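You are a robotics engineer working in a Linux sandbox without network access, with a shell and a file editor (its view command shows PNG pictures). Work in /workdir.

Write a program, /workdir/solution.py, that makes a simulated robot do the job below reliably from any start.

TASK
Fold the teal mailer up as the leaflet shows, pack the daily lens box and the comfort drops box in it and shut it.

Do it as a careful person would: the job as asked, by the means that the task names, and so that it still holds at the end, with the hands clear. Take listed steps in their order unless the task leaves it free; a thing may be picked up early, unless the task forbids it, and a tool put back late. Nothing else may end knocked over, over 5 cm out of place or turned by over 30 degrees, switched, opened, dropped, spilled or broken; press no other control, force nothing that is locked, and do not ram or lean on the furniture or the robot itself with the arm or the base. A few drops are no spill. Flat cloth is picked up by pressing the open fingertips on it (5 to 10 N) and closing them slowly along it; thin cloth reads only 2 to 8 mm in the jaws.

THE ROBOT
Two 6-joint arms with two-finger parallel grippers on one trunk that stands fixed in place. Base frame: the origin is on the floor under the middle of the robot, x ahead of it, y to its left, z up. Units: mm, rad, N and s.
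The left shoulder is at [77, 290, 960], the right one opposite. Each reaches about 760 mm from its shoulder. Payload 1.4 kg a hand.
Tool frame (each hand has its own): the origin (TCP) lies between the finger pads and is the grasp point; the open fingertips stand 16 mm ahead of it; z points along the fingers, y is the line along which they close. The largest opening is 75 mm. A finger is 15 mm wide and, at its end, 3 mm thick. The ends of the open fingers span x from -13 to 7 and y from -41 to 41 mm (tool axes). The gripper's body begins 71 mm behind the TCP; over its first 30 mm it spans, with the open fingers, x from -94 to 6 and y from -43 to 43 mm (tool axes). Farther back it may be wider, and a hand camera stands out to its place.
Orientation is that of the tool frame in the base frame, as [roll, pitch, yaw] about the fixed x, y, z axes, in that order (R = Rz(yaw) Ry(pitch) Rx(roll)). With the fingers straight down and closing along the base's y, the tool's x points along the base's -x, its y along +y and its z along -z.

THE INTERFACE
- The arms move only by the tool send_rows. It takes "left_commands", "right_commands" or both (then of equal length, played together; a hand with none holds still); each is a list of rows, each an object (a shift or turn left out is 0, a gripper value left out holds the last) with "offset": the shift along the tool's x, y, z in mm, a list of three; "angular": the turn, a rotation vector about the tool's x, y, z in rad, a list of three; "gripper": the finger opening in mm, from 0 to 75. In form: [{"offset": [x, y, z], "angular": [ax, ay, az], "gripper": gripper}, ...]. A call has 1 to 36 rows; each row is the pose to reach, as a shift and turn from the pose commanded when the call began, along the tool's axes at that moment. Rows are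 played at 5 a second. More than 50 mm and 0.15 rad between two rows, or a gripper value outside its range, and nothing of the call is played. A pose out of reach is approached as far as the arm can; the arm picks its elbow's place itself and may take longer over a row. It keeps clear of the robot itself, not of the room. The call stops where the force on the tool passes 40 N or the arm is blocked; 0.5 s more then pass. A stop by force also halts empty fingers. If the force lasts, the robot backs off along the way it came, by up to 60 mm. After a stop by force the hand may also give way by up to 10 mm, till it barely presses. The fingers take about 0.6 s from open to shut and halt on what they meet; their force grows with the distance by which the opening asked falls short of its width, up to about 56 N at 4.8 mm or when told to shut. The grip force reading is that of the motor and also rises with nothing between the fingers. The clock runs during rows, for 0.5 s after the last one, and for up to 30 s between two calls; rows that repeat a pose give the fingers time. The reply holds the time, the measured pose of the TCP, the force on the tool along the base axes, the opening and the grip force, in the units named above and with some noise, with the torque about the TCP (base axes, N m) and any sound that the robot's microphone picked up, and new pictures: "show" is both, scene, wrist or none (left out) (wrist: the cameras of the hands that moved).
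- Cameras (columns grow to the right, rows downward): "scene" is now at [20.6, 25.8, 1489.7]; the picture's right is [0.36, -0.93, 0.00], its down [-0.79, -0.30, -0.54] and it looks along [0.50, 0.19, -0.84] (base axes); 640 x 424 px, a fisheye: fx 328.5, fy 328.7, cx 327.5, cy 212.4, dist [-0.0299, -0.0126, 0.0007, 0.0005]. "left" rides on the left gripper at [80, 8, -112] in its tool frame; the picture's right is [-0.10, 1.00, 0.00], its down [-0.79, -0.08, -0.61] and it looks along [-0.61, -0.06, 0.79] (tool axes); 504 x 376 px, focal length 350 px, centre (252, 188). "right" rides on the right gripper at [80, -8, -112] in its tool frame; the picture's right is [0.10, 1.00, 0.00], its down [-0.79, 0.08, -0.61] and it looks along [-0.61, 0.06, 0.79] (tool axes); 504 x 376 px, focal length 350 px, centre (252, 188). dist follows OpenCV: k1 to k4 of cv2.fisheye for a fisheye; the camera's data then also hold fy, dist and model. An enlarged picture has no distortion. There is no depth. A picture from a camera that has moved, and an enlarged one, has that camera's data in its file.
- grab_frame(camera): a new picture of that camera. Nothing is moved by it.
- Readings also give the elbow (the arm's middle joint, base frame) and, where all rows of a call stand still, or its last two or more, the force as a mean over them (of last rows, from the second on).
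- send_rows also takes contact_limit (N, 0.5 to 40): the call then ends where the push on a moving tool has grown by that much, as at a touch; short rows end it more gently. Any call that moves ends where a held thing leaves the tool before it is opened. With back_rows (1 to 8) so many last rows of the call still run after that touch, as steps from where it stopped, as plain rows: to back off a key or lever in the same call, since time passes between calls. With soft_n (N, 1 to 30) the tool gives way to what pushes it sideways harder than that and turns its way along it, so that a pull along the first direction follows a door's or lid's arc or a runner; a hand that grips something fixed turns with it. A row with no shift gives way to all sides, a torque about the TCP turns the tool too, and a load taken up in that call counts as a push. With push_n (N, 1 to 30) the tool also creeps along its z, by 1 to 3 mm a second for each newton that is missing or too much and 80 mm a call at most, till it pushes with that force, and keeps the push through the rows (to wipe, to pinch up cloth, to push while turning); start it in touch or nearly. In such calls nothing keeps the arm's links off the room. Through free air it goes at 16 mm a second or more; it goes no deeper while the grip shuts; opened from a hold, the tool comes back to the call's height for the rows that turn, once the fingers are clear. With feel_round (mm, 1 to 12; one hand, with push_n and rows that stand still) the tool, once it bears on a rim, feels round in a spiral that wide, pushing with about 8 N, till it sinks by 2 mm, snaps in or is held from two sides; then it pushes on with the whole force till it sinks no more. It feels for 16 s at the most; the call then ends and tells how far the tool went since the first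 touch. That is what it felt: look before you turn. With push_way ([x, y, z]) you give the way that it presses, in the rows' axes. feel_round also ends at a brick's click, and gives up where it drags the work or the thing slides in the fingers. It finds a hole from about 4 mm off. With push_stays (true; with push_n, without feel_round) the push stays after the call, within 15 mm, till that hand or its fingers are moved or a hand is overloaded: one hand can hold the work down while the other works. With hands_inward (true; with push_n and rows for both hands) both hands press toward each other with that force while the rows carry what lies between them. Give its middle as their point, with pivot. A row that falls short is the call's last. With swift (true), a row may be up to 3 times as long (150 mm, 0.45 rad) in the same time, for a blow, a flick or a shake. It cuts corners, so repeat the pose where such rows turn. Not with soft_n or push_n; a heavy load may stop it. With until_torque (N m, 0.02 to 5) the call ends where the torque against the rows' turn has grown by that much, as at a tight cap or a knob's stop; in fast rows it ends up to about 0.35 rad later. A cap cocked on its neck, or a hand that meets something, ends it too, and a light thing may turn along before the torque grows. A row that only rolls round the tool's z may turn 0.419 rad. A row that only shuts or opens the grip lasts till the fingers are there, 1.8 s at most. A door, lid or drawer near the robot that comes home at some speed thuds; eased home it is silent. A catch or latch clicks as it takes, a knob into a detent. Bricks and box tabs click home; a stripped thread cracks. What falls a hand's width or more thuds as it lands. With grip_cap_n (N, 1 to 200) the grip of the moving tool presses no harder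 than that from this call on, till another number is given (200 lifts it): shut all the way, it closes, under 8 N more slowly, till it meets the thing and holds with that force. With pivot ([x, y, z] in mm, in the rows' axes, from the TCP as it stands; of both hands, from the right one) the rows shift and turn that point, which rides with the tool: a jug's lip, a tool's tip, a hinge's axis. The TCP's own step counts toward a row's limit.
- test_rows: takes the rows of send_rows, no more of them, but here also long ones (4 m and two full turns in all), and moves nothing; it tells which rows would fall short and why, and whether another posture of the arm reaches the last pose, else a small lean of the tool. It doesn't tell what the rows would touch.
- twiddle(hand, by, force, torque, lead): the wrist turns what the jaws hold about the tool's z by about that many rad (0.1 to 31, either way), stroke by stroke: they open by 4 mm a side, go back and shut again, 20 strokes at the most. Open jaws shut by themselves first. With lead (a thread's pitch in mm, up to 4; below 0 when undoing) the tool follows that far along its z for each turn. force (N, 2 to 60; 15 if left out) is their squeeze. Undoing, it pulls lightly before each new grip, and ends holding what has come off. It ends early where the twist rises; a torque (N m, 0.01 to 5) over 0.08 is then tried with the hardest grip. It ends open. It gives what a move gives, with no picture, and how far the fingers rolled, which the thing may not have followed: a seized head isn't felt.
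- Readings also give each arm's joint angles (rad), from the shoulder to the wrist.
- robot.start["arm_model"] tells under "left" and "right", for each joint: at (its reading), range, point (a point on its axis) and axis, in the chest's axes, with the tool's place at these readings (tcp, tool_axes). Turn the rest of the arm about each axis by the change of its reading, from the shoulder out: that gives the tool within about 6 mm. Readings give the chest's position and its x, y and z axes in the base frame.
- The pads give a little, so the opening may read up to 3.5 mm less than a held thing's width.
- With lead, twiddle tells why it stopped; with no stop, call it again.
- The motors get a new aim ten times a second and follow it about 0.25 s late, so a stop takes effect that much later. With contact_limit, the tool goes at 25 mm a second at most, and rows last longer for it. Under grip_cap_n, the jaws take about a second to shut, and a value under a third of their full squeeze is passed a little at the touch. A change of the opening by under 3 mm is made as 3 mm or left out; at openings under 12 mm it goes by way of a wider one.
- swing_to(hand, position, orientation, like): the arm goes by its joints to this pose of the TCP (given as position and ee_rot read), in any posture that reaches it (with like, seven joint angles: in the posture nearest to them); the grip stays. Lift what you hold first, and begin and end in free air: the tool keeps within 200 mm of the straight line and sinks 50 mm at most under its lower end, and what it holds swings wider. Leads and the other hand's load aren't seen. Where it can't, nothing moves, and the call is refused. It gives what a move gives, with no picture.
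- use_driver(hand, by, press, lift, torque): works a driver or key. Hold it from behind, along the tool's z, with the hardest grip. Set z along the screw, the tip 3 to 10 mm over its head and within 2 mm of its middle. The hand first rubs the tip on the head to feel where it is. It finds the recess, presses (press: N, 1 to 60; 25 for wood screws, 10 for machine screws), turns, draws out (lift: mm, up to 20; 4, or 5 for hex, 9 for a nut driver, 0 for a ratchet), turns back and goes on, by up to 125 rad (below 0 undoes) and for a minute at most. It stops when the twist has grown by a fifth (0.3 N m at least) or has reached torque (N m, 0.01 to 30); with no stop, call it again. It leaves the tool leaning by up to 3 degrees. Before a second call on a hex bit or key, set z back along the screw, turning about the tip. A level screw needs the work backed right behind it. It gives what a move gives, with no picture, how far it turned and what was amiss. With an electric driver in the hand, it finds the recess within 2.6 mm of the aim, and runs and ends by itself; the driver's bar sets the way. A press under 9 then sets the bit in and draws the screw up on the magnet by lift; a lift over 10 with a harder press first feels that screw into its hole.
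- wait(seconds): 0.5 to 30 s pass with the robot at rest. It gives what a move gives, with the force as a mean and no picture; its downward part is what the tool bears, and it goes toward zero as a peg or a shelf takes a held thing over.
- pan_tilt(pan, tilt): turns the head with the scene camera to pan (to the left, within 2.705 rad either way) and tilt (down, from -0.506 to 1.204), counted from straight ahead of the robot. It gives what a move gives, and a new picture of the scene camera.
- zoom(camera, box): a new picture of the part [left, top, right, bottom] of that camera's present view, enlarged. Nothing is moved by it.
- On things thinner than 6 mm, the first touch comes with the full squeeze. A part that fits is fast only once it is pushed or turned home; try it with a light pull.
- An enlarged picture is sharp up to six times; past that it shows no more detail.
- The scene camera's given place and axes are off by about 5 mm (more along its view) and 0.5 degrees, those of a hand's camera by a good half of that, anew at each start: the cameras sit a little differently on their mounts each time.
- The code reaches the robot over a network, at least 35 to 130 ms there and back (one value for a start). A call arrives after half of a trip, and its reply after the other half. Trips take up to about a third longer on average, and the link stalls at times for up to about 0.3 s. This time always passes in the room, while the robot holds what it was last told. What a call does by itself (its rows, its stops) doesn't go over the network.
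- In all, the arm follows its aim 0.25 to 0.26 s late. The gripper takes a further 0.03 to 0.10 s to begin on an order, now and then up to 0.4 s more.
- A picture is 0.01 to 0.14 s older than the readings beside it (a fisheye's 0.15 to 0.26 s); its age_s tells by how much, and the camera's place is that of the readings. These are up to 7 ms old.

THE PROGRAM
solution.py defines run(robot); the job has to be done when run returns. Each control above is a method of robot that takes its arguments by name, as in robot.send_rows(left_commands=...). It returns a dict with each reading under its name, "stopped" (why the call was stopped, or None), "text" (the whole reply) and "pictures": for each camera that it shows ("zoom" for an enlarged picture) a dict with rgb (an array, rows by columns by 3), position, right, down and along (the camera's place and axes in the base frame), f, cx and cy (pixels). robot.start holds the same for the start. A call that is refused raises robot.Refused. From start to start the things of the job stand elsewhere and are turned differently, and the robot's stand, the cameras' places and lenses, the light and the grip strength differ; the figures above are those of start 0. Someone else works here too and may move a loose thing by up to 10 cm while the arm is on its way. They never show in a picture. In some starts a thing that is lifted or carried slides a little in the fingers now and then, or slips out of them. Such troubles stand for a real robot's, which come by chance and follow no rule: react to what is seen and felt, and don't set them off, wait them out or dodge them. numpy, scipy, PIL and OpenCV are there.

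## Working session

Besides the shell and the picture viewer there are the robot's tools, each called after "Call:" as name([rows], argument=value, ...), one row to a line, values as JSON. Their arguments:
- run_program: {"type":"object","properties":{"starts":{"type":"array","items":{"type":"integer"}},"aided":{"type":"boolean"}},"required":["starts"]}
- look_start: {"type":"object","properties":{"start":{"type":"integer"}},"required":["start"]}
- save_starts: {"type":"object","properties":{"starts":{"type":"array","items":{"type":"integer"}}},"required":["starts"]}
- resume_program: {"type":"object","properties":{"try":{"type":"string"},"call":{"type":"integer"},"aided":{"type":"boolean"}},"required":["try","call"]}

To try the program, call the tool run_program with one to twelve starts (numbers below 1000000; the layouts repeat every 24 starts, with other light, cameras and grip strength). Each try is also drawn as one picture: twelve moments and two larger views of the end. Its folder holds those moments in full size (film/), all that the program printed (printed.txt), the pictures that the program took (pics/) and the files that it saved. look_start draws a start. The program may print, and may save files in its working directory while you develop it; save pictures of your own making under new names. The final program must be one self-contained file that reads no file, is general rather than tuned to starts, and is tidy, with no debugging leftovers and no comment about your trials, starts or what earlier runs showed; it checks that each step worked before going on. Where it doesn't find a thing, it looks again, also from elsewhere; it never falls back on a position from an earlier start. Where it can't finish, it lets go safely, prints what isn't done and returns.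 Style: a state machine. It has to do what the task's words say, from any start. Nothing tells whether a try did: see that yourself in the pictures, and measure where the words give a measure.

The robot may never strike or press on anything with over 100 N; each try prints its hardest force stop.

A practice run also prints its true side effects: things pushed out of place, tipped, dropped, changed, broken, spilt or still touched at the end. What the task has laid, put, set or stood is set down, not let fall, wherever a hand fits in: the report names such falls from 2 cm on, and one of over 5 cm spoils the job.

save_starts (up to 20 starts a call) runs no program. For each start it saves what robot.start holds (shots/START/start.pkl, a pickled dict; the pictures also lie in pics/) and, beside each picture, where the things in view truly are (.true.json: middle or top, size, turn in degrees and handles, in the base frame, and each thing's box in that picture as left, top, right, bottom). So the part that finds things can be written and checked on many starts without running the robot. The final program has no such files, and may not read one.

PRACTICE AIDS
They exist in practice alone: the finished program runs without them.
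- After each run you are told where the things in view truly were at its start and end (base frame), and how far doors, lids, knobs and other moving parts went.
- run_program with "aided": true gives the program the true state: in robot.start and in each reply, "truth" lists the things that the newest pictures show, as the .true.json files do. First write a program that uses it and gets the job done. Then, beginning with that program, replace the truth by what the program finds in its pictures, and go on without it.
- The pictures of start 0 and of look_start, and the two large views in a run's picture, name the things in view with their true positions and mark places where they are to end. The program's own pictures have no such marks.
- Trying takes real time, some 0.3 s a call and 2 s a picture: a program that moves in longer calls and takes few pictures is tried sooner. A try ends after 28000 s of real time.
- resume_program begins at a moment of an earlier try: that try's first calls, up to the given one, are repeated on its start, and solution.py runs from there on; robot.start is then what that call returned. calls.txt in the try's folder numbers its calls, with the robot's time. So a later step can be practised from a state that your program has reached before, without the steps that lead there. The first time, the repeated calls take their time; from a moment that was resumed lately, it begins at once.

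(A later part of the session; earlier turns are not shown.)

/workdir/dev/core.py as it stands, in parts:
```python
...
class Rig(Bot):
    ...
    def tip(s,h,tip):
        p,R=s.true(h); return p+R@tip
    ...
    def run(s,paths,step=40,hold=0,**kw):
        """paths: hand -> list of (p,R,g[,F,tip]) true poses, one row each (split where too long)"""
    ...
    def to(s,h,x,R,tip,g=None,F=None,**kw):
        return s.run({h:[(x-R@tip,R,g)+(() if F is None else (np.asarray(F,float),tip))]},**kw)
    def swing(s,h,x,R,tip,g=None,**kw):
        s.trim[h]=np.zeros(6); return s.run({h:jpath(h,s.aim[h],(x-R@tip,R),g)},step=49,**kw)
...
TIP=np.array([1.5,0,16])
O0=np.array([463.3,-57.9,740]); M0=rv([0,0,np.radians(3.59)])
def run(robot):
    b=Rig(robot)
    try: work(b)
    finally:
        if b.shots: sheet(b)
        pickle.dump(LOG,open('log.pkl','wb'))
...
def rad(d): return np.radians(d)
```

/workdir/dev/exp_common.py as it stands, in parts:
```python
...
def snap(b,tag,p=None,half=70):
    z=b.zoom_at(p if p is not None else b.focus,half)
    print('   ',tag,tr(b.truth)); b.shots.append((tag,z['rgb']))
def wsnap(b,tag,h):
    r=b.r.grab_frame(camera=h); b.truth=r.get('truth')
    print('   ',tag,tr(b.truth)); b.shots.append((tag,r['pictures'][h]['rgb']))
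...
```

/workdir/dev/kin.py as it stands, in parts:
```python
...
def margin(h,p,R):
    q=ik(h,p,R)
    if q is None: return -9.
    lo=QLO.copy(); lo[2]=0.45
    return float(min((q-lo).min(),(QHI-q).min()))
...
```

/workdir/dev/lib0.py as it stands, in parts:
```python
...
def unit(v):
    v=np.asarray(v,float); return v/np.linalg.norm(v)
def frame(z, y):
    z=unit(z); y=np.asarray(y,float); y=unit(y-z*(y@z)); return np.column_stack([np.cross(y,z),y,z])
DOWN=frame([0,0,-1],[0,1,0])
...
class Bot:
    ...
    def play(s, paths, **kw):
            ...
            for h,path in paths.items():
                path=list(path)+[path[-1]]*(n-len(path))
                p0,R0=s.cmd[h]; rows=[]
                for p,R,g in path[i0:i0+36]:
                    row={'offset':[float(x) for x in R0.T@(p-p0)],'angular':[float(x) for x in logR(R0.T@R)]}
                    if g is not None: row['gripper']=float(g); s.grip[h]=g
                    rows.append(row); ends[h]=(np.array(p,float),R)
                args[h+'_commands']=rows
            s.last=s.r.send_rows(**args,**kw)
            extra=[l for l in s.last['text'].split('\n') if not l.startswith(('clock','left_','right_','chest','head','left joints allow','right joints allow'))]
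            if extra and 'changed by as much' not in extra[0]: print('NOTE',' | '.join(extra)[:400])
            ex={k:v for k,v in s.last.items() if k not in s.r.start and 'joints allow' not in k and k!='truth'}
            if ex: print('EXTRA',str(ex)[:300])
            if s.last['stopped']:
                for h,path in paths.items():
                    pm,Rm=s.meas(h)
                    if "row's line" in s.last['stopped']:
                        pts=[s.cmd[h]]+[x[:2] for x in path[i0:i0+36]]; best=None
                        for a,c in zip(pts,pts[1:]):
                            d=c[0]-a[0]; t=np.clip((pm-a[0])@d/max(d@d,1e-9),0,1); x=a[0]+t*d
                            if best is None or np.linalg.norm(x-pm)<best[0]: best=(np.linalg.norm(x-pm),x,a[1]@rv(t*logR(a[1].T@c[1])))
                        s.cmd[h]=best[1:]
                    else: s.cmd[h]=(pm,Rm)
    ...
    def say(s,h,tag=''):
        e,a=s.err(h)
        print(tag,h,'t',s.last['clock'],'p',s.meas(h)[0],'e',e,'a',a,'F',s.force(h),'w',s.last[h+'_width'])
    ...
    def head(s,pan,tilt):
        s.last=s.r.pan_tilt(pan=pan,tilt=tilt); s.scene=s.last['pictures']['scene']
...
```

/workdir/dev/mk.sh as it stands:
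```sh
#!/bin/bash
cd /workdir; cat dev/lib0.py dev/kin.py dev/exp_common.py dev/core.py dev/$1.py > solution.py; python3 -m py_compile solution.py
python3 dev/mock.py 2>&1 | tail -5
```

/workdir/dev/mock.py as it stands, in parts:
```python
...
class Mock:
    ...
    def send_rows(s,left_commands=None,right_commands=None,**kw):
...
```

View /workdir/start0/pics/000_scene.png

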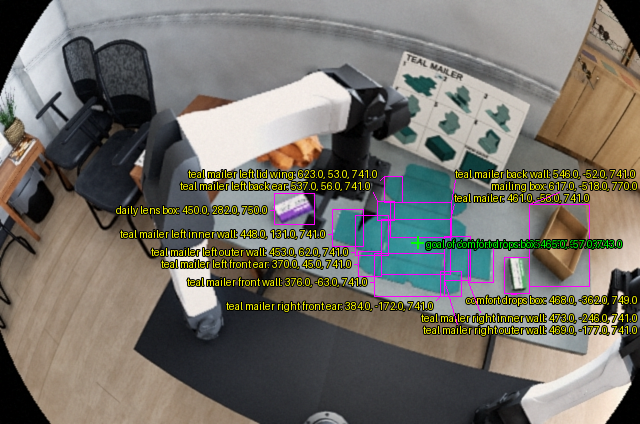

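View /workdir/pics/leaflet.png

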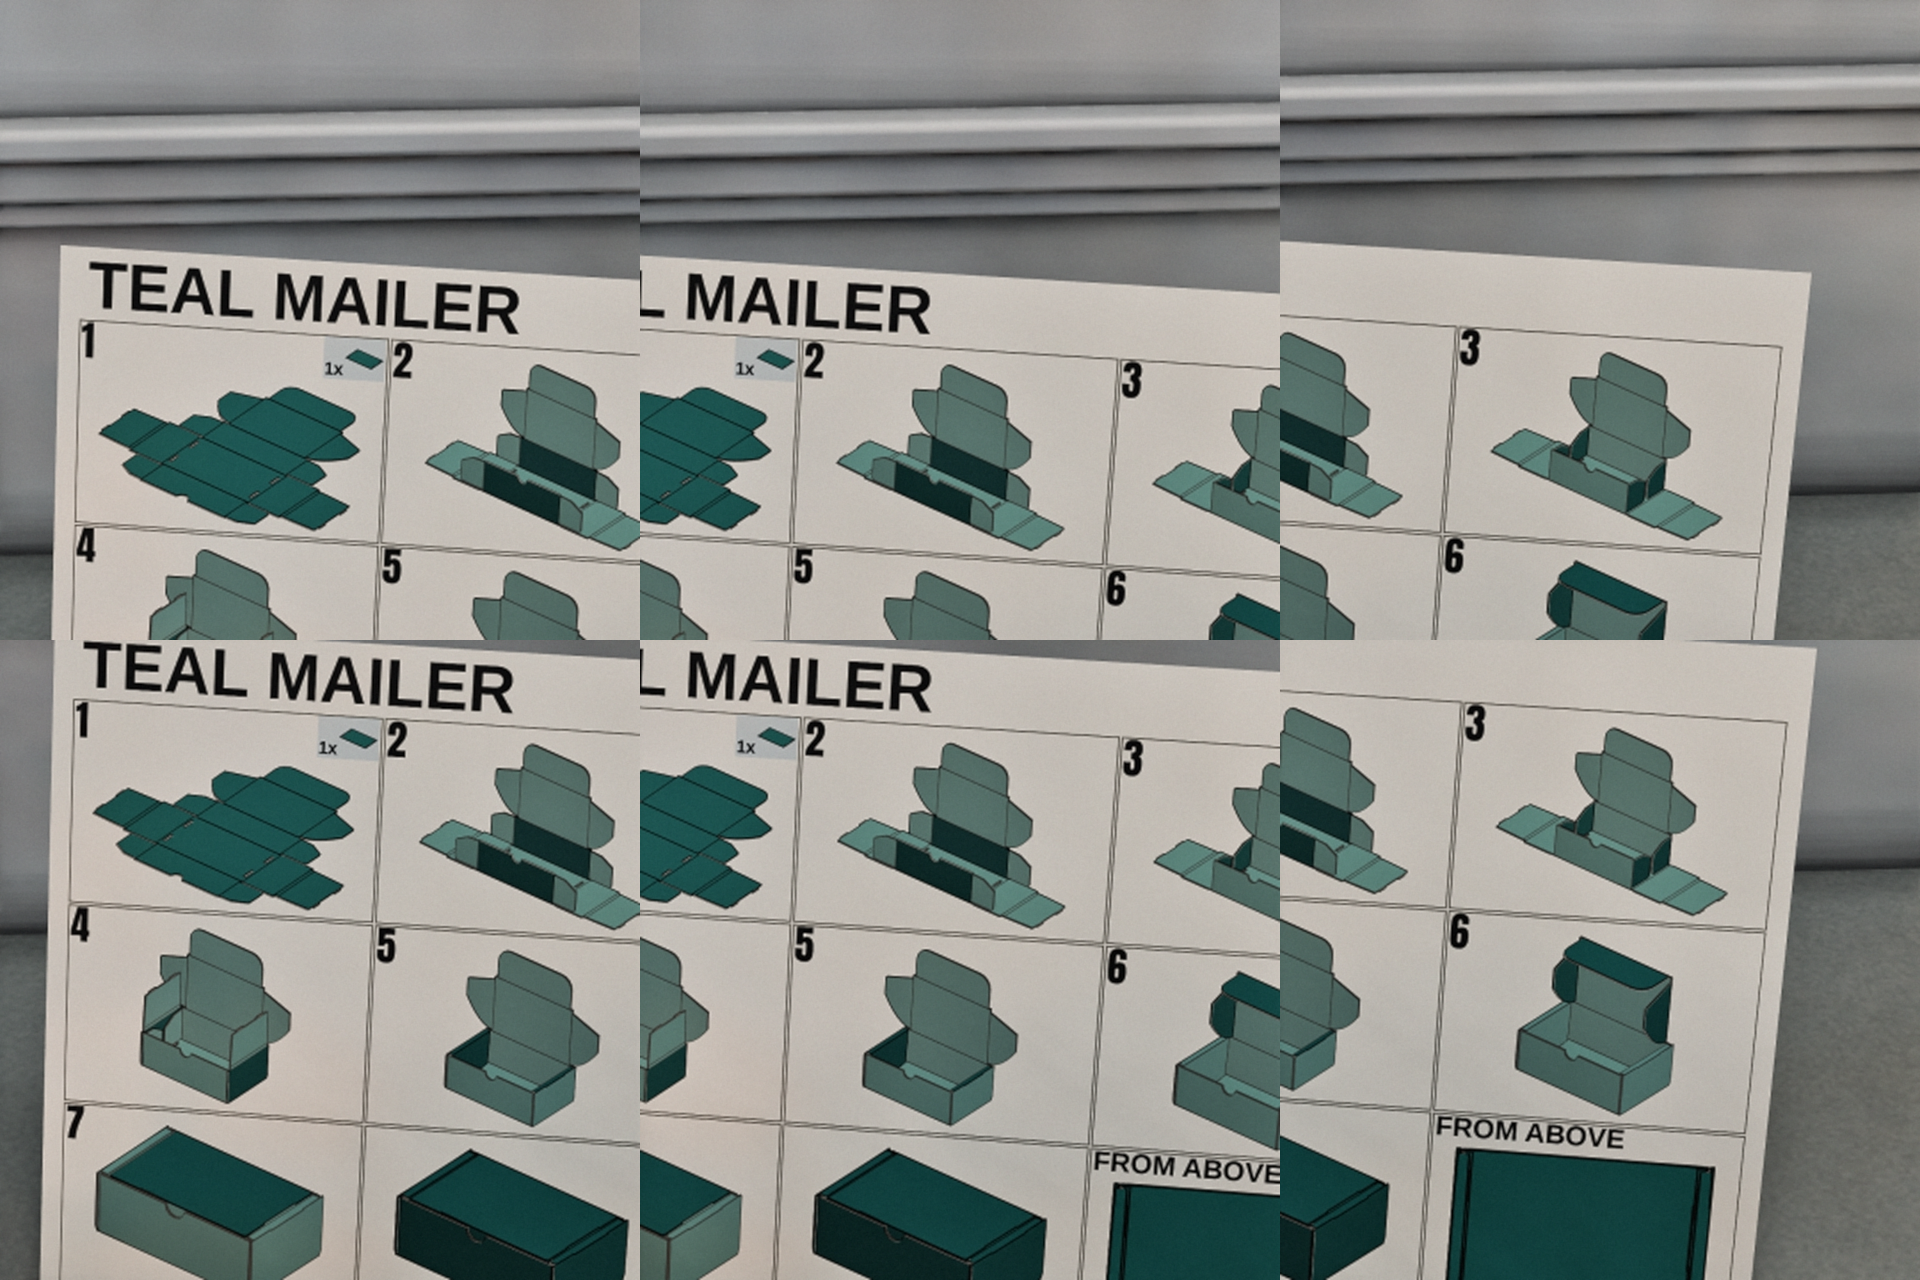

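View /workdir/pics/g.png

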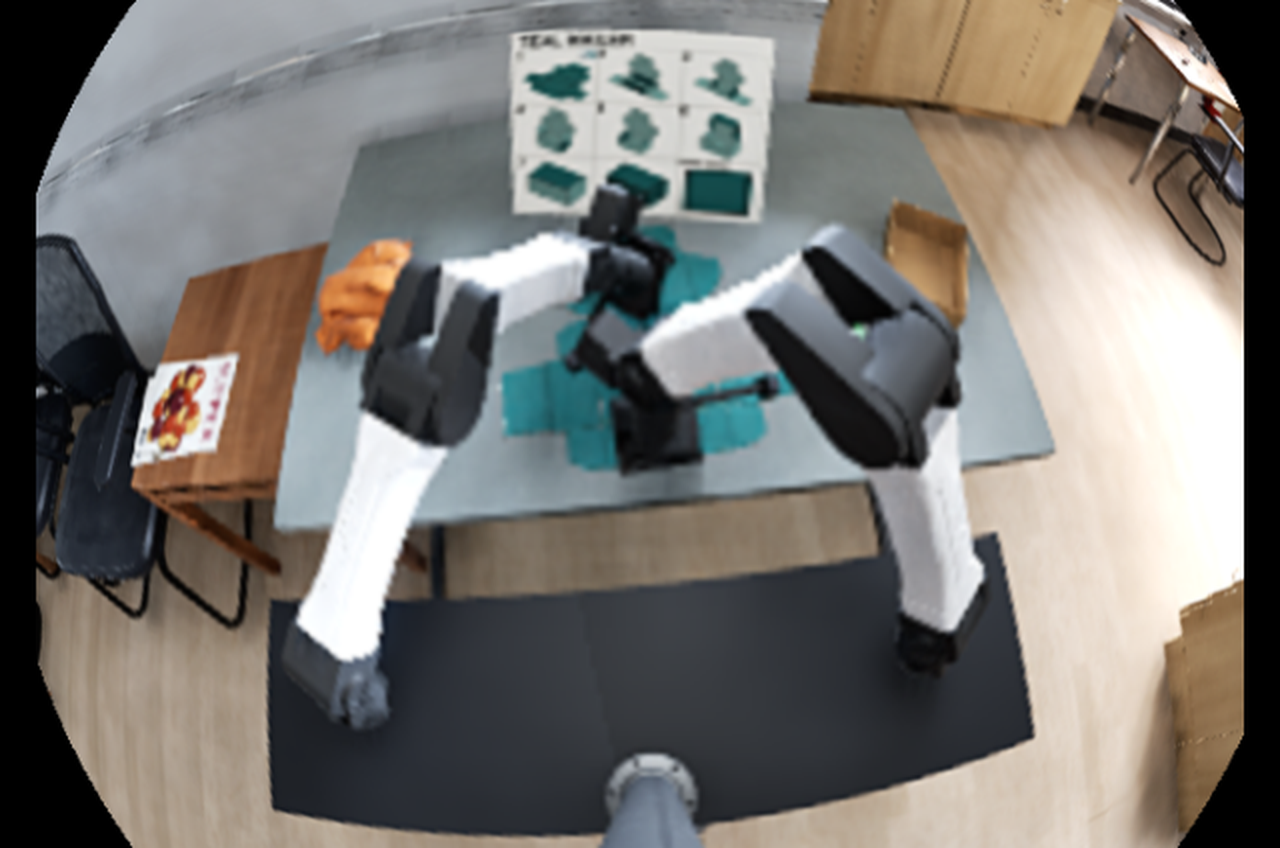

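View /workdir/pics/blank.png

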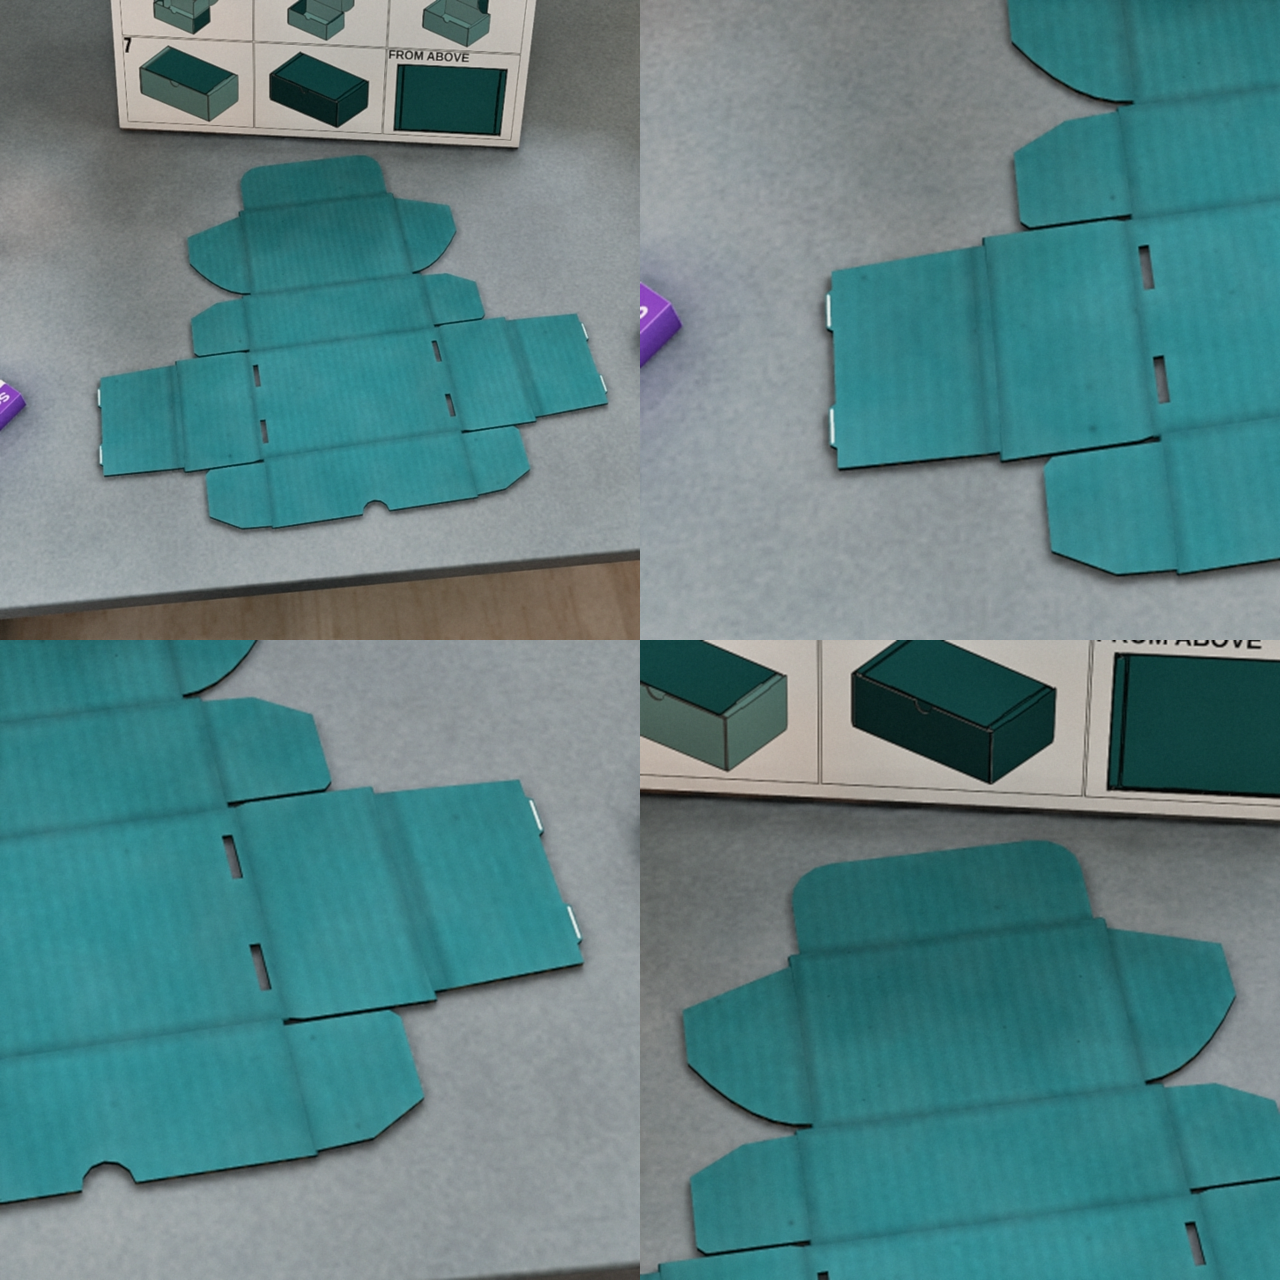

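```bash
cd /workdir; cat > dev/t8.py <<'EOF'
for f in ('lib0','kin'): exec(open(f'dev/{f}.py').read())
V=np.array([0,1.,0])
for cx in (350,375,400):
  for v in (-40,):
    for beta in (0,20,35,50):
      for sy in (1,-1):
        out=[]
        for th in (0,15,30,45,60,90,110,125,140,155):
            a=np.radians(th); r=np.array([-np.cos(a),0,np.sin(a)]); n=np.array([np.sin(a),0,np.cos(a)]); b=np.radians(beta)
            R=frame(-r*np.cos(b)+V*np.sin(b),sy*n); x=np.array([cx-54,v,741.5])+r*35
            out.append(margin('right',x-R@[1.5,0,16],R))
        print(cx,beta,sy,' '.join('%5.2f'%m for m in out))
EOF
python3 dev/t8.py; cat shots/0/pics/*scene*.true.json | head -c 2500
```

```text
350 0 1 -0.88 -0.64 -0.66 -0.59 -0.48 -0.25 -0.09  0.03 -0.22 -9.00
350 0 -1 -0.48  0.24  0.51  0.78  0.90  0.79  0.39  0.00 -9.00 -9.00
350 20 1 -1.14 -0.74 -0.23 -0.20 -0.21 -0.12 -0.01  0.08  0.12 -0.31
350 20 -1 -0.76 -0.08  0.38  0.41  0.53  0.95  0.74  0.36 -0.11 -9.00
350 35 1 -1.23 -1.04 -0.71 -0.16 -0.07 -0.06  0.01  0.09  0.18 -0.04
350 35 -1 -0.98 -0.63 -0.17  0.20  0.31  0.73  0.85  0.63  0.19 -0.43
350 50 1 -1.19 -1.04 -0.78 -0.37  0.00 -0.05 -0.02  0.04  0.13  0.24
350 50 -1 -1.15 -1.00 -0.71 -0.20  0.17  0.56  0.64  0.52  0.43  0.01
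375 0 1 -0.86 -0.34 -0.49 -0.47 -0.40 -0.20 -0.05  0.06 -0.44 -9.00
375 0 -1 -0.47  0.27  0.53  0.80  0.94  0.75  0.31 -0.16 -9.00 -9.00
375 20 1 -1.09 -0.74 -0.22 -0.12 -0.15 -0.08  0.02  0.11  0.00 -0.57
375 20 -1 -0.75 -0.16  0.40  0.44  0.57  1.04  0.66  0.26 -9.00 -9.00
375 35 1 -1.16 -0.95 -0.58 -0.02 -0.02 -0.02  0.05  0.12  0.21 -0.17
375 35 -1 -0.95 -0.63 -0.17  0.24  0.37  0.83  0.85  0.53  0.05 -9.00
375 50 1 -1.09 -0.91 -0.62 -0.20  0.04 -0.01  0.02  0.08  0.16  0.12
375 50 -1 -1.11 -0.94 -0.62 -0.09  0.24  0.66  0.63  0.52  0.38 -0.18
400 0 1 -0.83 -0.14 -0.34 -0.37 -0.32 -0.16 -0.02 -0.03 -9.00 -9.00
400 0 -1 -0.45  0.32  0.57  0.83  0.99  0.71  0.22 -9.00 -9.00 -9.00
400 20 1 -1.04 -0.69 -0.17 -0.06 -0.09 -0.03  0.05  0.13 -0.14 -9.00
400 20 -1 -0.72 -0.20  0.36  0.48  0.63  1.08  0.58  0.13 -9.00 -9.00
400 35 1 -1.07 -0.84 -0.45  0.07  0.02  0.02  0.08  0.14  0.14 -0.34
400 35 -1 -0.92 -0.61 -0.14  0.30  0.44  0.93  0.84  0.41 -0.16 -9.00
400 50 1 -0.99 -0.79 -0.48 -0.05  0.08  0.03  0.06  0.11  0.19 -0.01
400 50 -1 -1.05 -0.86 -0.51  0.02  0.32  0.77  0.62  0.53  0.24 -9.00
{"time_s": 0.0, "things": [{"name": "teal mailer", "centre": [461.0, -58.0, 741.0], "size": [176.0, 108.0, 3.0], "yaw": -86.0, "tilt": 0, "foot_top_z": [740.0, 743.0], "box": [381, 219, 450, 274]}, {"name": "daily lens box", "centre": [450.0, 282.0, 750.0], "size": [108.0, 52.0, 20.0], "yaw": 140.0, "tilt": 0, "foot_top_z": [740.0, 760.0], "box": [274, 193, 314, 224]}, {"name": "teal mailer inside", "top": [465.0, -57.0, 743.0], "size": [132.0, 81.0], "yaw": -86.0}, {"name": "comfort drops box", "centre": [468.0, -362.0, 749.0], "size": [90.0, 45.0, 19.0], "yaw": -164.0, "tilt": 0, "foot_top_z": [740.0, 759.0], "box": [504, 257, 529, 293]}, {"name": "teal mailer left front ear", "centre":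 [370.0, 45.0, 741.0], "handles": [[372.0, 64.0, 741.0]], "moves": "turns", "axis": [1.0, 0.07, 0.0], "pivot": [369.0, 21.0, 741.0], "now": -0.0, "shut_open": [90.0, 0.0], "box": [358, 251, 381, 276]}, {"name": "teal mailer left inner wall", "centre": [448.0, 131.0, 741.0], "handles": [[447.0, 154.0, 741.0]], "moves": "turns", "axis": [1.0, 0.07, 0.0], "pivot": [450.0, 100.0, 741.0], "now": 0.0, "shut_open": [90.0, 0.0], "box": [332, 209, 363, 246]}, {"name": "teal mailer left wall top", "centre": [450.0, 97.0, 741.0], "moves": "turns", "axis": [1.0, 0.07, 0.0], "pivot": [451.0, 93.0, 741.0], "now": 0.0, "shut_open": [90.0, 0.0]}, {"name": "teal mailer left outer wall", "centre": [453.0, 62.0, 741.0], "moves": "turns", "axis": [1.0, 0.07, 0.0], "pivot": [455.0, 30.0, 741.0], "now": -0.0, "shut_open": [90.0, 0.0], "box": [355, 215, 388, 255]}, {"name": "teal mailer front wall", "centre": [376.0, -63.0, 741.0], "moves": "turns", "axis": [-0.07, 1.0, 0.0], "pivot": [407.0, -61.0, 741.0], "now": 0.0, "shut_open": [90.0, 0.0], "box": [374, 253, 444, 296]}, {"name": "teal mailer left back ear", "centre": [537.0, 56.0, 741.0], "handles": [[532.0, 74.0, 741.0]], "moves": "turns", "axis": [1.0, 0.07, 0.0], "pivot": [541.0, 33.0, 741.0], "now": 0.0, "shut_open": [90.0, 0.0], "box": [377, 201, 394, 220]}, {"name": "mailing box", "centre": [617.0, -518.0, 770.0], "size": [200.0, 140.0, 60.0], "yaw": 155.0, "tilt": 0, "foot_top_z": [740.0, 800.0], "box": [529, 204, 589, 286]}, {"name": "teal mailer back wall", "centre": [546.0, -52.0, 741.0], "moves": "turns", "axis": [0.07, -1.0, 0.0], "pivot": [515.0, -54.0, 741.0], "now": -0.0, "shut_open": [90.0, 0.0], "box": [390, 202, 451, 237]}, {"name": "teal mailer right front ear", "centre": [384.0, -172.0, 741.0], "handles": [[389.0, -190.0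,
```

```bash
cd /workdir; cat > dev/e7.py <<'EOF'
def hinge(b,name):
    t=[t for t in b.truth if t['name']=='teal mailer '+name]
    return (np.array(t[0]['pivot'],float),t[0]['now'],np.array(t[0]['axis'],float)) if t else None
def work(b):
    o,M=O0,M0; W=lambda u,v,z: o+M@np.array([u,v,z]); U,V=M[:,0],M[:,1]; h='right'
    b.head(-0.1,1.15); b.focus=np.array([370,-40,760.])
    b.swing('left',np.array([300,350,900.]),DOWN,TIP)
    R=frame(-UP,-U)
    b.swing(h,W(0,0,25),R,TIP,75); b.to(h,W(0,0,3),R,TIP,step=10); b.to(h,W(0,0,3),R,TIP,F=-UP*6,hold=1); b.say(h)
    o1=np.array([372,-40,743.]); R1=frame(-UP,[-1,0,0])
    b.to(h,o1,R1,TIP,F=-UP*6-U*2,step=12,hold=1); b.say(h); b.to(h,b.tip(h,TIP)+UP*60,R1,TIP); 
    b.swing(h,np.array([300,-300,900.]),R1,TIP); snap(b,'dragged')
    p,a,ax=hinge(b,'front wall'); V=unit(ax); U=np.cross(V,UP); p[2]=741.5; p=p-V*35
    def pose(th,d):
        a=rad(th); r=-U*np.cos(a)+UP*np.sin(a); n=U*np.sin(a)+UP*np.cos(a)
        R=frame(-r*np.cos(0.2)+V*np.sin(0.2),-n); return p+r*d,R
    x,R=pose(25,28); x[2]=741.5+4
    b.swing(h,x-R[:,2]*80,R,TIP,50); b.to(h,x,R,TIP,step=15,hold=1); wsnap(b,'around',h)
    b.to(h,x,R,TIP,0,hold=3); b.say(h); wsnap(b,'gripped',h)
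    th=25
    for goal in (45,70,90,110,125):
        b.run({h:[(pose(t,28)[0]-pose(t,28)[1]@TIP,pose(t,28)[1],None) for t in np.linspace(th,goal,8)]},hold=1); b.say(h); print(b.last[h+'_moment']); wsnap(b,'at%d'%goal,h)
        x,R=pose(goal,28); b.to(h,x,R,TIP,75,hold=3); wsnap(b,'open%d'%goal,h)
        q=hinge(b,'front wall'); th=q[1]; 
        x,R=pose(th,28); b.to(h,x,R,TIP,hold=1); wsnap(b,'free%d'%goal,h)
        q=hinge(b,'front wall'); th=q[1]; V=unit(q[2]*[1,1,0]); U=np.cross(V,UP); p=q[0]-V*35; p[2]=741.5
        x,R=pose(th,28); b.to(h,x,R,TIP,hold=1)
        if goal<125: b.to(h,x,R,TIP,0,hold=3)
    b.r.wait(seconds=30); wsnap(b,'later',h)
EOF
sed -i 's/s.start\[.truth.\]=\[\]/s.start["truth"]=__import__("json").load(open(__import__("glob").glob(f"\/workdir\/shots\/{n}\/pics\/*scene*.true.json")[0]))["things"]/' dev/mock.py; dev/mk.sh e7
```

```text
  File "<string>", line 237, in work
  File "<string>", line 194, in to
  File "<string>", line 185, in run
  File "<string>", line 175, in nominal
AssertionError: ('right', array([ 365.7, -100.7,  741.5]), array([ 1. ,  1.6,  2.3, -2.3,  2.3, -1.6]))
```

Call:
run_program(starts=[0], aided=true)

```text
start 0: the program crashed; ended at 26 s after 18 calls; force stops 1, the hardest at 47 N; side effects: none; picture: runs/015_start0/film.png
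truly, at the start (base frame, mm): teal mailer middle [461.0, -58.0, 741.0], turned -86.0 degrees; daily lens box middle [450.0, 282.0, 750.0], turned 140.0 degrees; teal mailer inside top [465.0, -57.0, 743.0], turned -86.0 degrees; comfort drops box middle [468.0, -362.0, 749.0], turned -164.0 degrees; teal mailer left front ear middle [370.0, 45.0, 741.0], turned to -0.0 degrees (shut 90.0, open 0.0); teal mailer left inner wall middle [448.0, 131.0, 741.0], turned to 0.0 degrees (shut 90.0, open 0.0); teal mailer left wall top middle [450.0, 97.0, 741.0], turned to 0.0 degrees (shut 90.0, open 0.0); teal mailer left outer wall middle [453.0, 62.0, 741.0], turned to -0.0 degrees (shut 90.0, open 0.0); teal mailer front wall middle [376.0, -63.0, 741.0], turned to 0.0 degrees (shut 90.0, open 0.0); teal mailer left back ear middle [537.0, 56.0, 741.0], turned to 0.0 degrees (shut 90.0, open 0.0); mailing box middle [617.0, -518.0, 770.0], turned 155.0 degrees; teal mailer back wall middle [546.0, -52.0, 741.0], turned to -0.0 degrees (shut 90.0, open 0.0); teal mailer right front ear middle [384.0, -172.0, 741.0], turned to -0.0 degrees (shut 90.0, open 0.0); teal mailer left lid wing middle [623.0, 53.0, 741.0], turned to 0.0 degrees (shut 90.0, open 0.0); teal mailer right inner wall middle [473.0, -246.0, 741.0], turned to 0.0 degrees (shut 90.0, open 0.0); teal mailer right outer wall middle [469.0, -177.0, 741.0], turned to -0.0 degrees (shut 90.0, open 0.0)
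truly, at the end (base frame, mm): teal mailer middle [429.0, -46.0, 742.0], turned -83.0 degrees; daily lens box middle [450.0, 282.0, 750.0], turned 140.0 degrees; teal mailer inside top [433.0, -45.0, 743.0], turned -83.0 degrees; teal mailer right front ear middle [358.0, -163.0, 742.0], turned to 0.0 degrees (shut 90.0, open 0.0); teal mailer right outer wall middle [443.0, -165.0, 742.0], turned to 0.1 degrees (shut 90.0, open 0.0); teal mailer front wall middle [344.0, -55.0, 742.0], turned to 0.0 degrees (shut 90.0, open 0.0); teal mailer right wall top middle [447.0, -199.0, 742.0], turned to 0.0 degrees (shut 90.0, open 0.0); teal mailer right inner wall middle [451.0, -233.0, 742.0], turned to 0.0 degrees (shut 90.0, open 0.0); teal mailer right back ear middle [525.0, -144.0, 742.0], turned to 0.1 degrees (shut 90.0, open 0.0); teal mailer back wall middle [514.0, -36.0, 742.0], turned to -0.0 degrees (shut 90.0, open 0.0); teal mailer left front ear middle [333.0, 53.0, 742.0], turned to 0.0 degrees (shut 90.0, open 0.0); teal mailer left outer wall middle [415.0, 74.0, 742.0], turned to 0.0 degrees (shut 90.0, open 0.0); teal mailer right lid wing middle [609.0, -125.0, 742.0], turned to 0.1 degrees (shut 90.0, open 0.0); teal mailer left back ear middle [500.0, 72.0, 742.0], turned to 0.0 degrees (shut 90.0, open 0.0); teal mailer left wall top middle [411.0, 108.0, 742.0], turned to 0.0 degrees (shut 90.0, open 0.0); teal mailer lid middle [597.0, -26.0, 741.0], turned to 0.0 degrees (shut 90.0, open 0.0)
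truly, parts that move: teal mailer left front ear turns from 90 (shut) to 0 (open) degrees: -0 at the start, -0 to -0 on the way, 0 at the end; teal mailer left inner wall turns from 90 (shut) to 0 (open) degrees: 0 at the start, 0 to 0 on the way, -0 at the end; teal mailer left wall top turns from 90 (shut) to 0 (open) degrees: 0 at the start, 0 to 0 on the way, 0 at the end; teal mailer left outer wall turns from 90 (shut) to 0 (open) degrees: -0 at the start, -0 to -0 on the way, 0 at the end; teal mailer front wall turns from 90 (shut) to 0 (open) degrees: 0 at the start, 0 to 0 on the way, 0 at the end; teal mailer left back ear turns from 90 (shut) to 0 (open) degrees: 0 at the start, 0 to 0 on the way, 0 at the end; teal mailer back wall turns from 90 (shut) to 0 (open) degrees: -0 at the start, -0 to -0 on the way, -0 at the end; teal mailer right front ear turns from 90 (shut) to 0 (open) degrees: -0 at the start, -0 to -0 on the way, 0 at the end
adings are from after the stop); the commanded pose is now the measured one
EXTRA {'stops so far': '1, the hardest at 47 N', 'stopped in row 7 (right hand)': 'the force on the tool passed its limit at 47 N (the readings are from after the stop); the commanded pose is now the measured one'}
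    around M[429.0, -46.0, 742.0] y-83.0 t0
NOTE right hand out of reach, approached as far as the arm can: row 1 (row 1: the arm would meet the robot's body; short by 17.0 mm and 0.07 rad) | stops so far: 1, the hardest at 47 N
EXTRA {'right hand out of reach, approached as far as the arm can': "row 1 (row 1: the arm would meet the robot's body; short by 17.0 mm and 0.07 rad)", 'stops so far': '1, the hardest at 47 N'}
 right t 21.7 p [ 367.1 -133.6  767.3] e [ 60.3 -38.7  17. ] a [-16.3   4.1 -10.6] F [0.3 1.2 1.2] w 0.0
    gripped M[429.0, -46.0, 742.0] y-83.0 t0
NOTE stops so far: 1, the hardest at 47 N
EXTRA {'stops so far': '1, the hardest at 47 N'}
 right t 24.2 p [ 379.8 -127.1  785.3] e [ 62.9 -34.5  13.7] a [-15.7   3.4 -10.4] F [ 0.2  0.5 -2.9] w 0.0
[-0.02, -0.06, 0.02]
    at45 M[429.0, -46.0, 742.0] y-83.0 t0
NOTE stops so far: 1, the hardest at 47 N
EXTRA {'left_mean force': [0.31, 0.1, -0.01], 'right_mean force': [0.2, 0.63, -2.4], 'stops so far': '1, the hardest at 47 N'}
    open45 M[429.0, -46.0, 742.0] y-83.0 t0
Traceback (most recent call last):
  File "solution.py", line 207, in run
    try: work(b)
         ~~~~^^^
  File "solution.py", line 237, in work
    x,R=pose(th,28); b.to(h,x,R,TIP,hold=1); wsnap(b,'free%d'%goal,h)
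                     ~~~~^^^^^^^^^^^^^^^^^^
  File "solution.py", line 194, in to
    return s.run({h:[(x-R@tip,R,g)+(() if F is None else (np.asarray(F,float),tip))]},**kw)
           ~~~~~^^^^^^^^^^^^^^^^^^^^^^^^^^^^^^^^^^^^^^^^^^^^^^^^^^^^^^^^^^^^^^^^^^^^^^^^^^^
  File "solution.py", line 185, in run
    w=path[min(i,len(path)-1)]; seg[h]=(s.nominal(h,w[0],w[1],*w[3:]),w[2])
                                        ~~~~~~~~~^^^^^^^^^^^^^^^^^^^^
  File "solution.py", line 175, in nominal
    assert q is not None and (q>QLO).all() and (q<QHI).all(),(h,p,q)
           ^^^^^^^^^^^^^^^^^^^^^^^^^^^^^^^^^^^^^^^^^^^^^^^^^
AssertionError: ('right', array([304.1, -93.1, 741.5]), array([ 1.2,  1.6,  2.4, -2.4,  2.5, -1.6]))
```

```bash
cd /workdir; head -c 1500 runs/015_start0/printed.txt
```

```text
 right t 9.7 p [459.5 -54.2 760.7] e [ 0.  -0.7  6. ] a [-0.6 -0.5 -0.3] F [-4.4 -3.4  7. ] w 75.0
 right t 12.3 p [378.  -41.6 762.3] e [17.4 -3.1  7.2] a [-1.4 -4.2  2.1] F [ 7.   1.  11.4] w 74.4
    dragged M[399.0, -49.0, 742.0] y-85.0 t0
NOTE right hand out of reach, approached as far as the arm can: row 9 (row 9: the arm would meet the robot's body; short by 15.0 mm and 0.087 rad)
EXTRA {'right hand out of reach, approached as far as the arm can': "row 9 (row 9: the arm would meet the robot's body; short by 15.0 mm and 0.087 rad)"}
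NOTE stops so far: 1, the hardest at 47 N | stopped in row 7 (right hand): the force on the tool passed its limit at 47 N (the readings are from after the stop); the commanded pose is now the measured one
EXTRA {'stops so far': '1, the hardest at 47 N', 'stopped in row 7 (right hand)': 'the force on the tool passed its limit at 47 N (the readings are from after the stop); the commanded pose is now the measured one'}
    around M[429.0, -46.0, 742.0] y-83.0 t0
NOTE right hand out of reach, approached as far as the arm can: row 1 (row 1: the arm would meet the robot's body; short by 17.0 mm and 0.07 rad) | stops so far: 1, the hardest at 47 N
EXTRA {'right hand out of reach, approached as far as the arm can': "row 1 (row 1: the arm would meet the robot's body; short by 17.0 mm and 0.07 rad)", 'stops so far': '1, the hardest at 47 N'}
 right t 21.7 p [ 367.1 -133.6  767.3] e [ 60.3 -38.7  17. ] a [-16.3   4.1 -10.6] F [0.3 1.2 1.2] w 0.0
    gr
```

View /workdir/runs/015_start0/sheet.png

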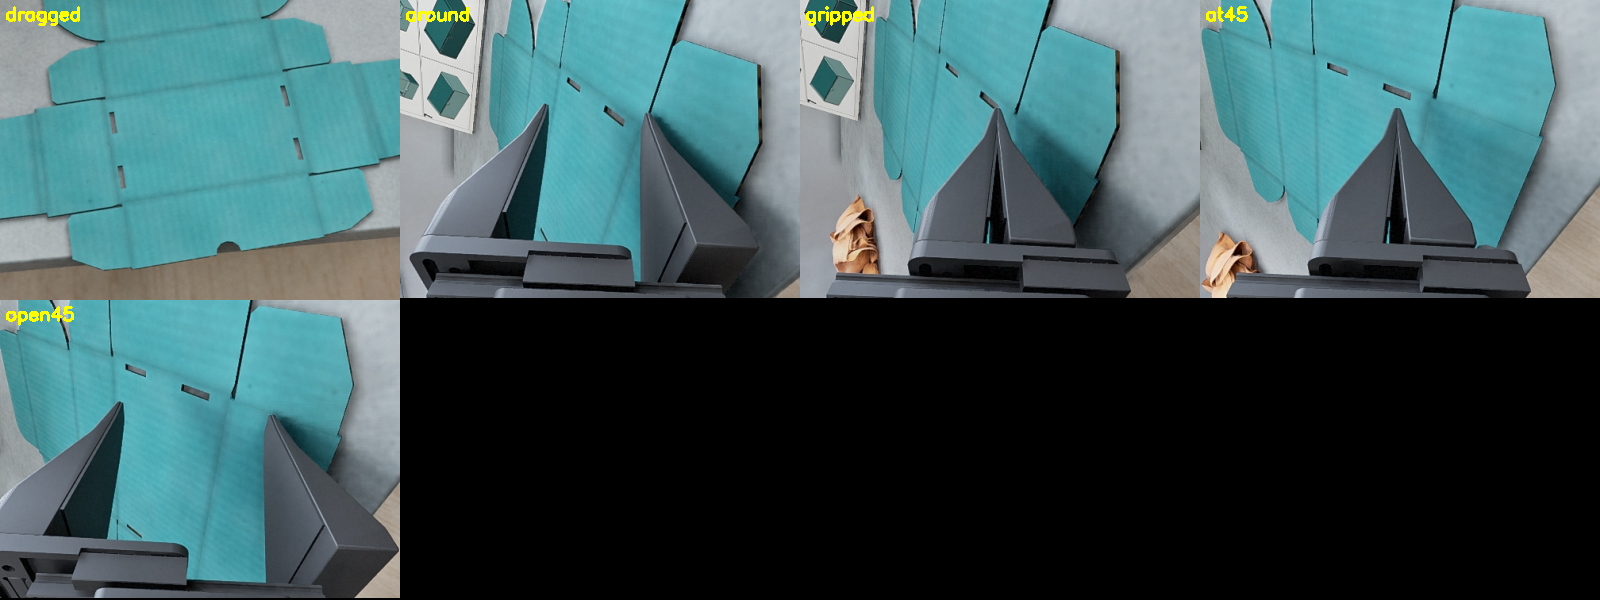

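```bash
cd /workdir; python3 - <<'EOF'
s=open('dev/lib0.py').read()
s=s.replace("""            s.last=s.r.send_rows(**args,**kw)
            extra=[l for l in s.last['text'].split('\\n') if not l.startswith(('clock','left_','right_','chest','head','left joints allow','right joints allow'))]
            if extra and 'changed by as much' not in extra[0]: print('NOTE',' | '.join(extra)[:400])
            ex={k:v for k,v in s.last.items() if k not in s.r.start and 'joints allow' not in k and k!='truth'}
            if ex: print('EXTRA',str(ex)[:300])
""","""            if getattr(s,'guard',True):
                t=s.r.test_rows(**args)['text']
                if 'fall short' in t: raise RuntimeError(t[:500])
            s.last=s.r.send_rows(**args,**kw)
            extra=[l for l in s.last['text'].split('\\n') if not l.startswith(('clock','left_','right_','chest','head','left joints allow','right joints allow','stops so far'))]
            if extra and 'changed by as much' not in extra[0]: print('NOTE',' | '.join(extra)[:300])
""")
open('dev/lib0.py','w').write(s)
s=open('dev/core.py').read()
s=s.replace("""    try: work(b)
""","""    try: work(b)
    except Exception as e:
        import traceback; print('ERR',[f.lineno for f in traceback.extract_tb(e.__traceback__)],repr(e)[:500])
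""")
open('dev/core.py','w').write(s)
s=open('dev/e7.py').read()
s=s.replace("F=-UP*6,hold=1); b.say(h)","F=-UP*2,hold=1); b.say(h)").replace("np.array([372,-40,743.])","np.array([355,-40,743.])").replace("F=-UP*6-U*2,step=12","F=-UP*2-U*2,step=12")
s=s.replace("x,R=pose(25,28); x[2]=741.5+4","x,R=pose(45,28); x=p-U*35+UP*8").replace("th=25","th=45").replace("for goal in (45,70","for goal in (50,70").replace("x-R[:,2]*80,R,TIP,50","x-U*35+UP*30,R,TIP,60); b.to(h,x-U*35,R,TIP,step=15")
s=s.replace("b.to(h,x,R,TIP,0,hold=3); b.say(h); wsnap","x,R=pose(45,28); b.to(h,x,R,TIP,0,hold=3); b.say(h); wsnap")
s=s.replace("x,R=pose(th,28)","th=max(th,35); x,R=pose(th,28)")
open('dev/e7.py','w').write(s)
EOF
dev/mk.sh e7
```

```text
mock ok 78 calls 54 s
```

Call:
run_program(starts=[0], aided=true)

```text
start 0: the program ran to its end; ended at 17 s after 17 calls; force stops 0; side effects: none; picture: runs/016_start0/film.png
truly, at the start (base frame, mm): teal mailer middle [461.0, -58.0, 741.0], turned -86.0 degrees; daily lens box middle [450.0, 282.0, 750.0], turned 140.0 degrees; teal mailer inside top [465.0, -57.0, 743.0], turned -86.0 degrees; comfort drops box middle [468.0, -362.0, 749.0], turned -164.0 degrees; teal mailer left front ear middle [370.0, 45.0, 741.0], turned to -0.0 degrees (shut 90.0, open 0.0); teal mailer left inner wall middle [448.0, 131.0, 741.0], turned to 0.0 degrees (shut 90.0, open 0.0); teal mailer left wall top middle [450.0, 97.0, 741.0], turned to 0.0 degrees (shut 90.0, open 0.0); teal mailer left outer wall middle [453.0, 62.0, 741.0], turned to -0.0 degrees (shut 90.0, open 0.0); teal mailer front wall middle [376.0, -63.0, 741.0], turned to 0.0 degrees (shut 90.0, open 0.0); teal mailer left back ear middle [537.0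, 56.0, 741.0], turned to 0.0 degrees (shut 90.0, open 0.0); mailing box middle [617.0, -518.0, 770.0], turned 155.0 degrees; teal mailer back wall middle [546.0, -52.0, 741.0], turned to -0.0 degrees (shut 90.0, open 0.0); teal mailer right front ear middle [384.0, -172.0, 741.0], turned to -0.0 degrees (shut 90.0, open 0.0); teal mailer left lid wing middle [623.0, 53.0, 741.0], turned to 0.0 degrees (shut 90.0, open 0.0); teal mailer right inner wall middle [473.0, -246.0, 741.0], turned to 0.0 degrees (shut 90.0, open 0.0); teal mailer right outer wall middle [469.0, -177.0, 741.0], turned to -0.0 degrees (shut 90.0, open 0.0)
truly, at the end (base frame, mm): teal mailer middle [389.0, -50.0, 742.0], turned -84.0 degrees; daily lens box middle [450.0, 282.0, 750.0], turned 140.0 degrees; teal mailer inside top [393.0, -50.0, 743.0], turned -84.0 degrees; teal mailer right inner wall middle [408.0, -238.0, 742.0], turned to 0.0 degrees (shut 90.0, open 0.0); teal mailer right front ear middle [316.0, -167.0, 742.0], turned to 0.1 degrees (shut 90.0, open 0.0); teal mailer right wall top middle [405.0, -204.0, 742.0], turned to -0.0 degrees (shut 90.0, open 0.0); teal mailer right outer wall middle [401.0, -170.0, 742.0], turned to 0.0 degrees (shut 90.0, open 0.0); teal mailer left inner wall middle [369.0, 138.0, 742.0], turned to 0.0 degrees (shut 90.0, open 0.0); teal mailer right back ear middle [484.0, -150.0, 742.0], turned to 0.0 degrees (shut 90.0, open 0.0); teal mailer front wall middle [304.0, -59.0, 741.0], turned to 0.0 degrees (shut 90.0, open 0.0); teal mailer left wall top middle [372.0, 104.0, 742.0], turned to -0.0 degrees (shut 90.0, open 0.0); teal mailer left outer wall middle [376.0, 69.0, 742.0], turned to 0.0 degrees (shut 90.0, open 0.0); teal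 mailer left front ear middle [294.0, 49.0, 742.0], turned to 0.0 degrees (shut 90.0, open 0.0); teal mailer back wall middle [474.0, -41.0, 742.0], turned to -0.0 degrees (shut 90.0, open 0.0); teal mailer right lid wing middle [568.0, -132.0, 742.0], turned to 0.0 degrees (shut 90.0, open 0.0); teal mailer left back ear middle [461.0, 67.0, 742.0], turned to 0.0 degrees (shut 90.0, open 0.0)
truly, parts that move: teal mailer left front ear turns from 90 (shut) to 0 (open) degrees: -0 at the start, -0 to -0 on the way, 0 at the end; teal mailer left inner wall turns from 90 (shut) to 0 (open) degrees: 0 at the start, 0 to 0 on the way, 0 at the end; teal mailer left wall top turns from 90 (shut) to 0 (open) degrees: 0 at the start, 0 to 0 on the way, -0 at the end; teal mailer left outer wall turns from 90 (shut) to 0 (open) degrees: -0 at the start, -0 to -0 on the way, 0 at the end; teal mailer front wall turns from 90 (shut) to 0 (open) degrees: 0 at the start, 0 to 0 on the way, 0 at the end; teal mailer left back ear turns from 90 (shut) to 0 (open) degrees: 0 at the start, 0 to 0 on the way, 0 at the end; teal mailer back wall turns from 90 (shut) to 0 (open) degrees: -0 at the start, -0 to -0 on the way, -0 at the end; teal mailer right front ear turns from 90 (shut) to 0 (open) degrees: -0 at the start, -0 to 0.1 on the way, 0.1 at the end
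 right t 10.3 p [460.  -54.5 761.6] e [-1.4  0.8  2.9] a [-0.  -0.1 -0.4] F [-0.2 -0.7  1.9] w 75.0
 right t 13.2 p [357.5 -43.  762.3] e [12.3 -2.7  4.1] a [-1.2 -2.8  1.8] F [5.7 0.8 7.5] w 74.7
    dragged M[389.0, -50.0, 742.0] y-84.0 t0
ERR [208, 233, 197, 191, 35] RuntimeError("right hand would fall short: row 9 (row 9: the arm would meet the robot's body; short by 21.0 mm and 0.105 rad; no clear posture reaches the last pose from here; it does with the tool turned by [-0.349, 0.314, -0.227] rad about the base axes)")
```

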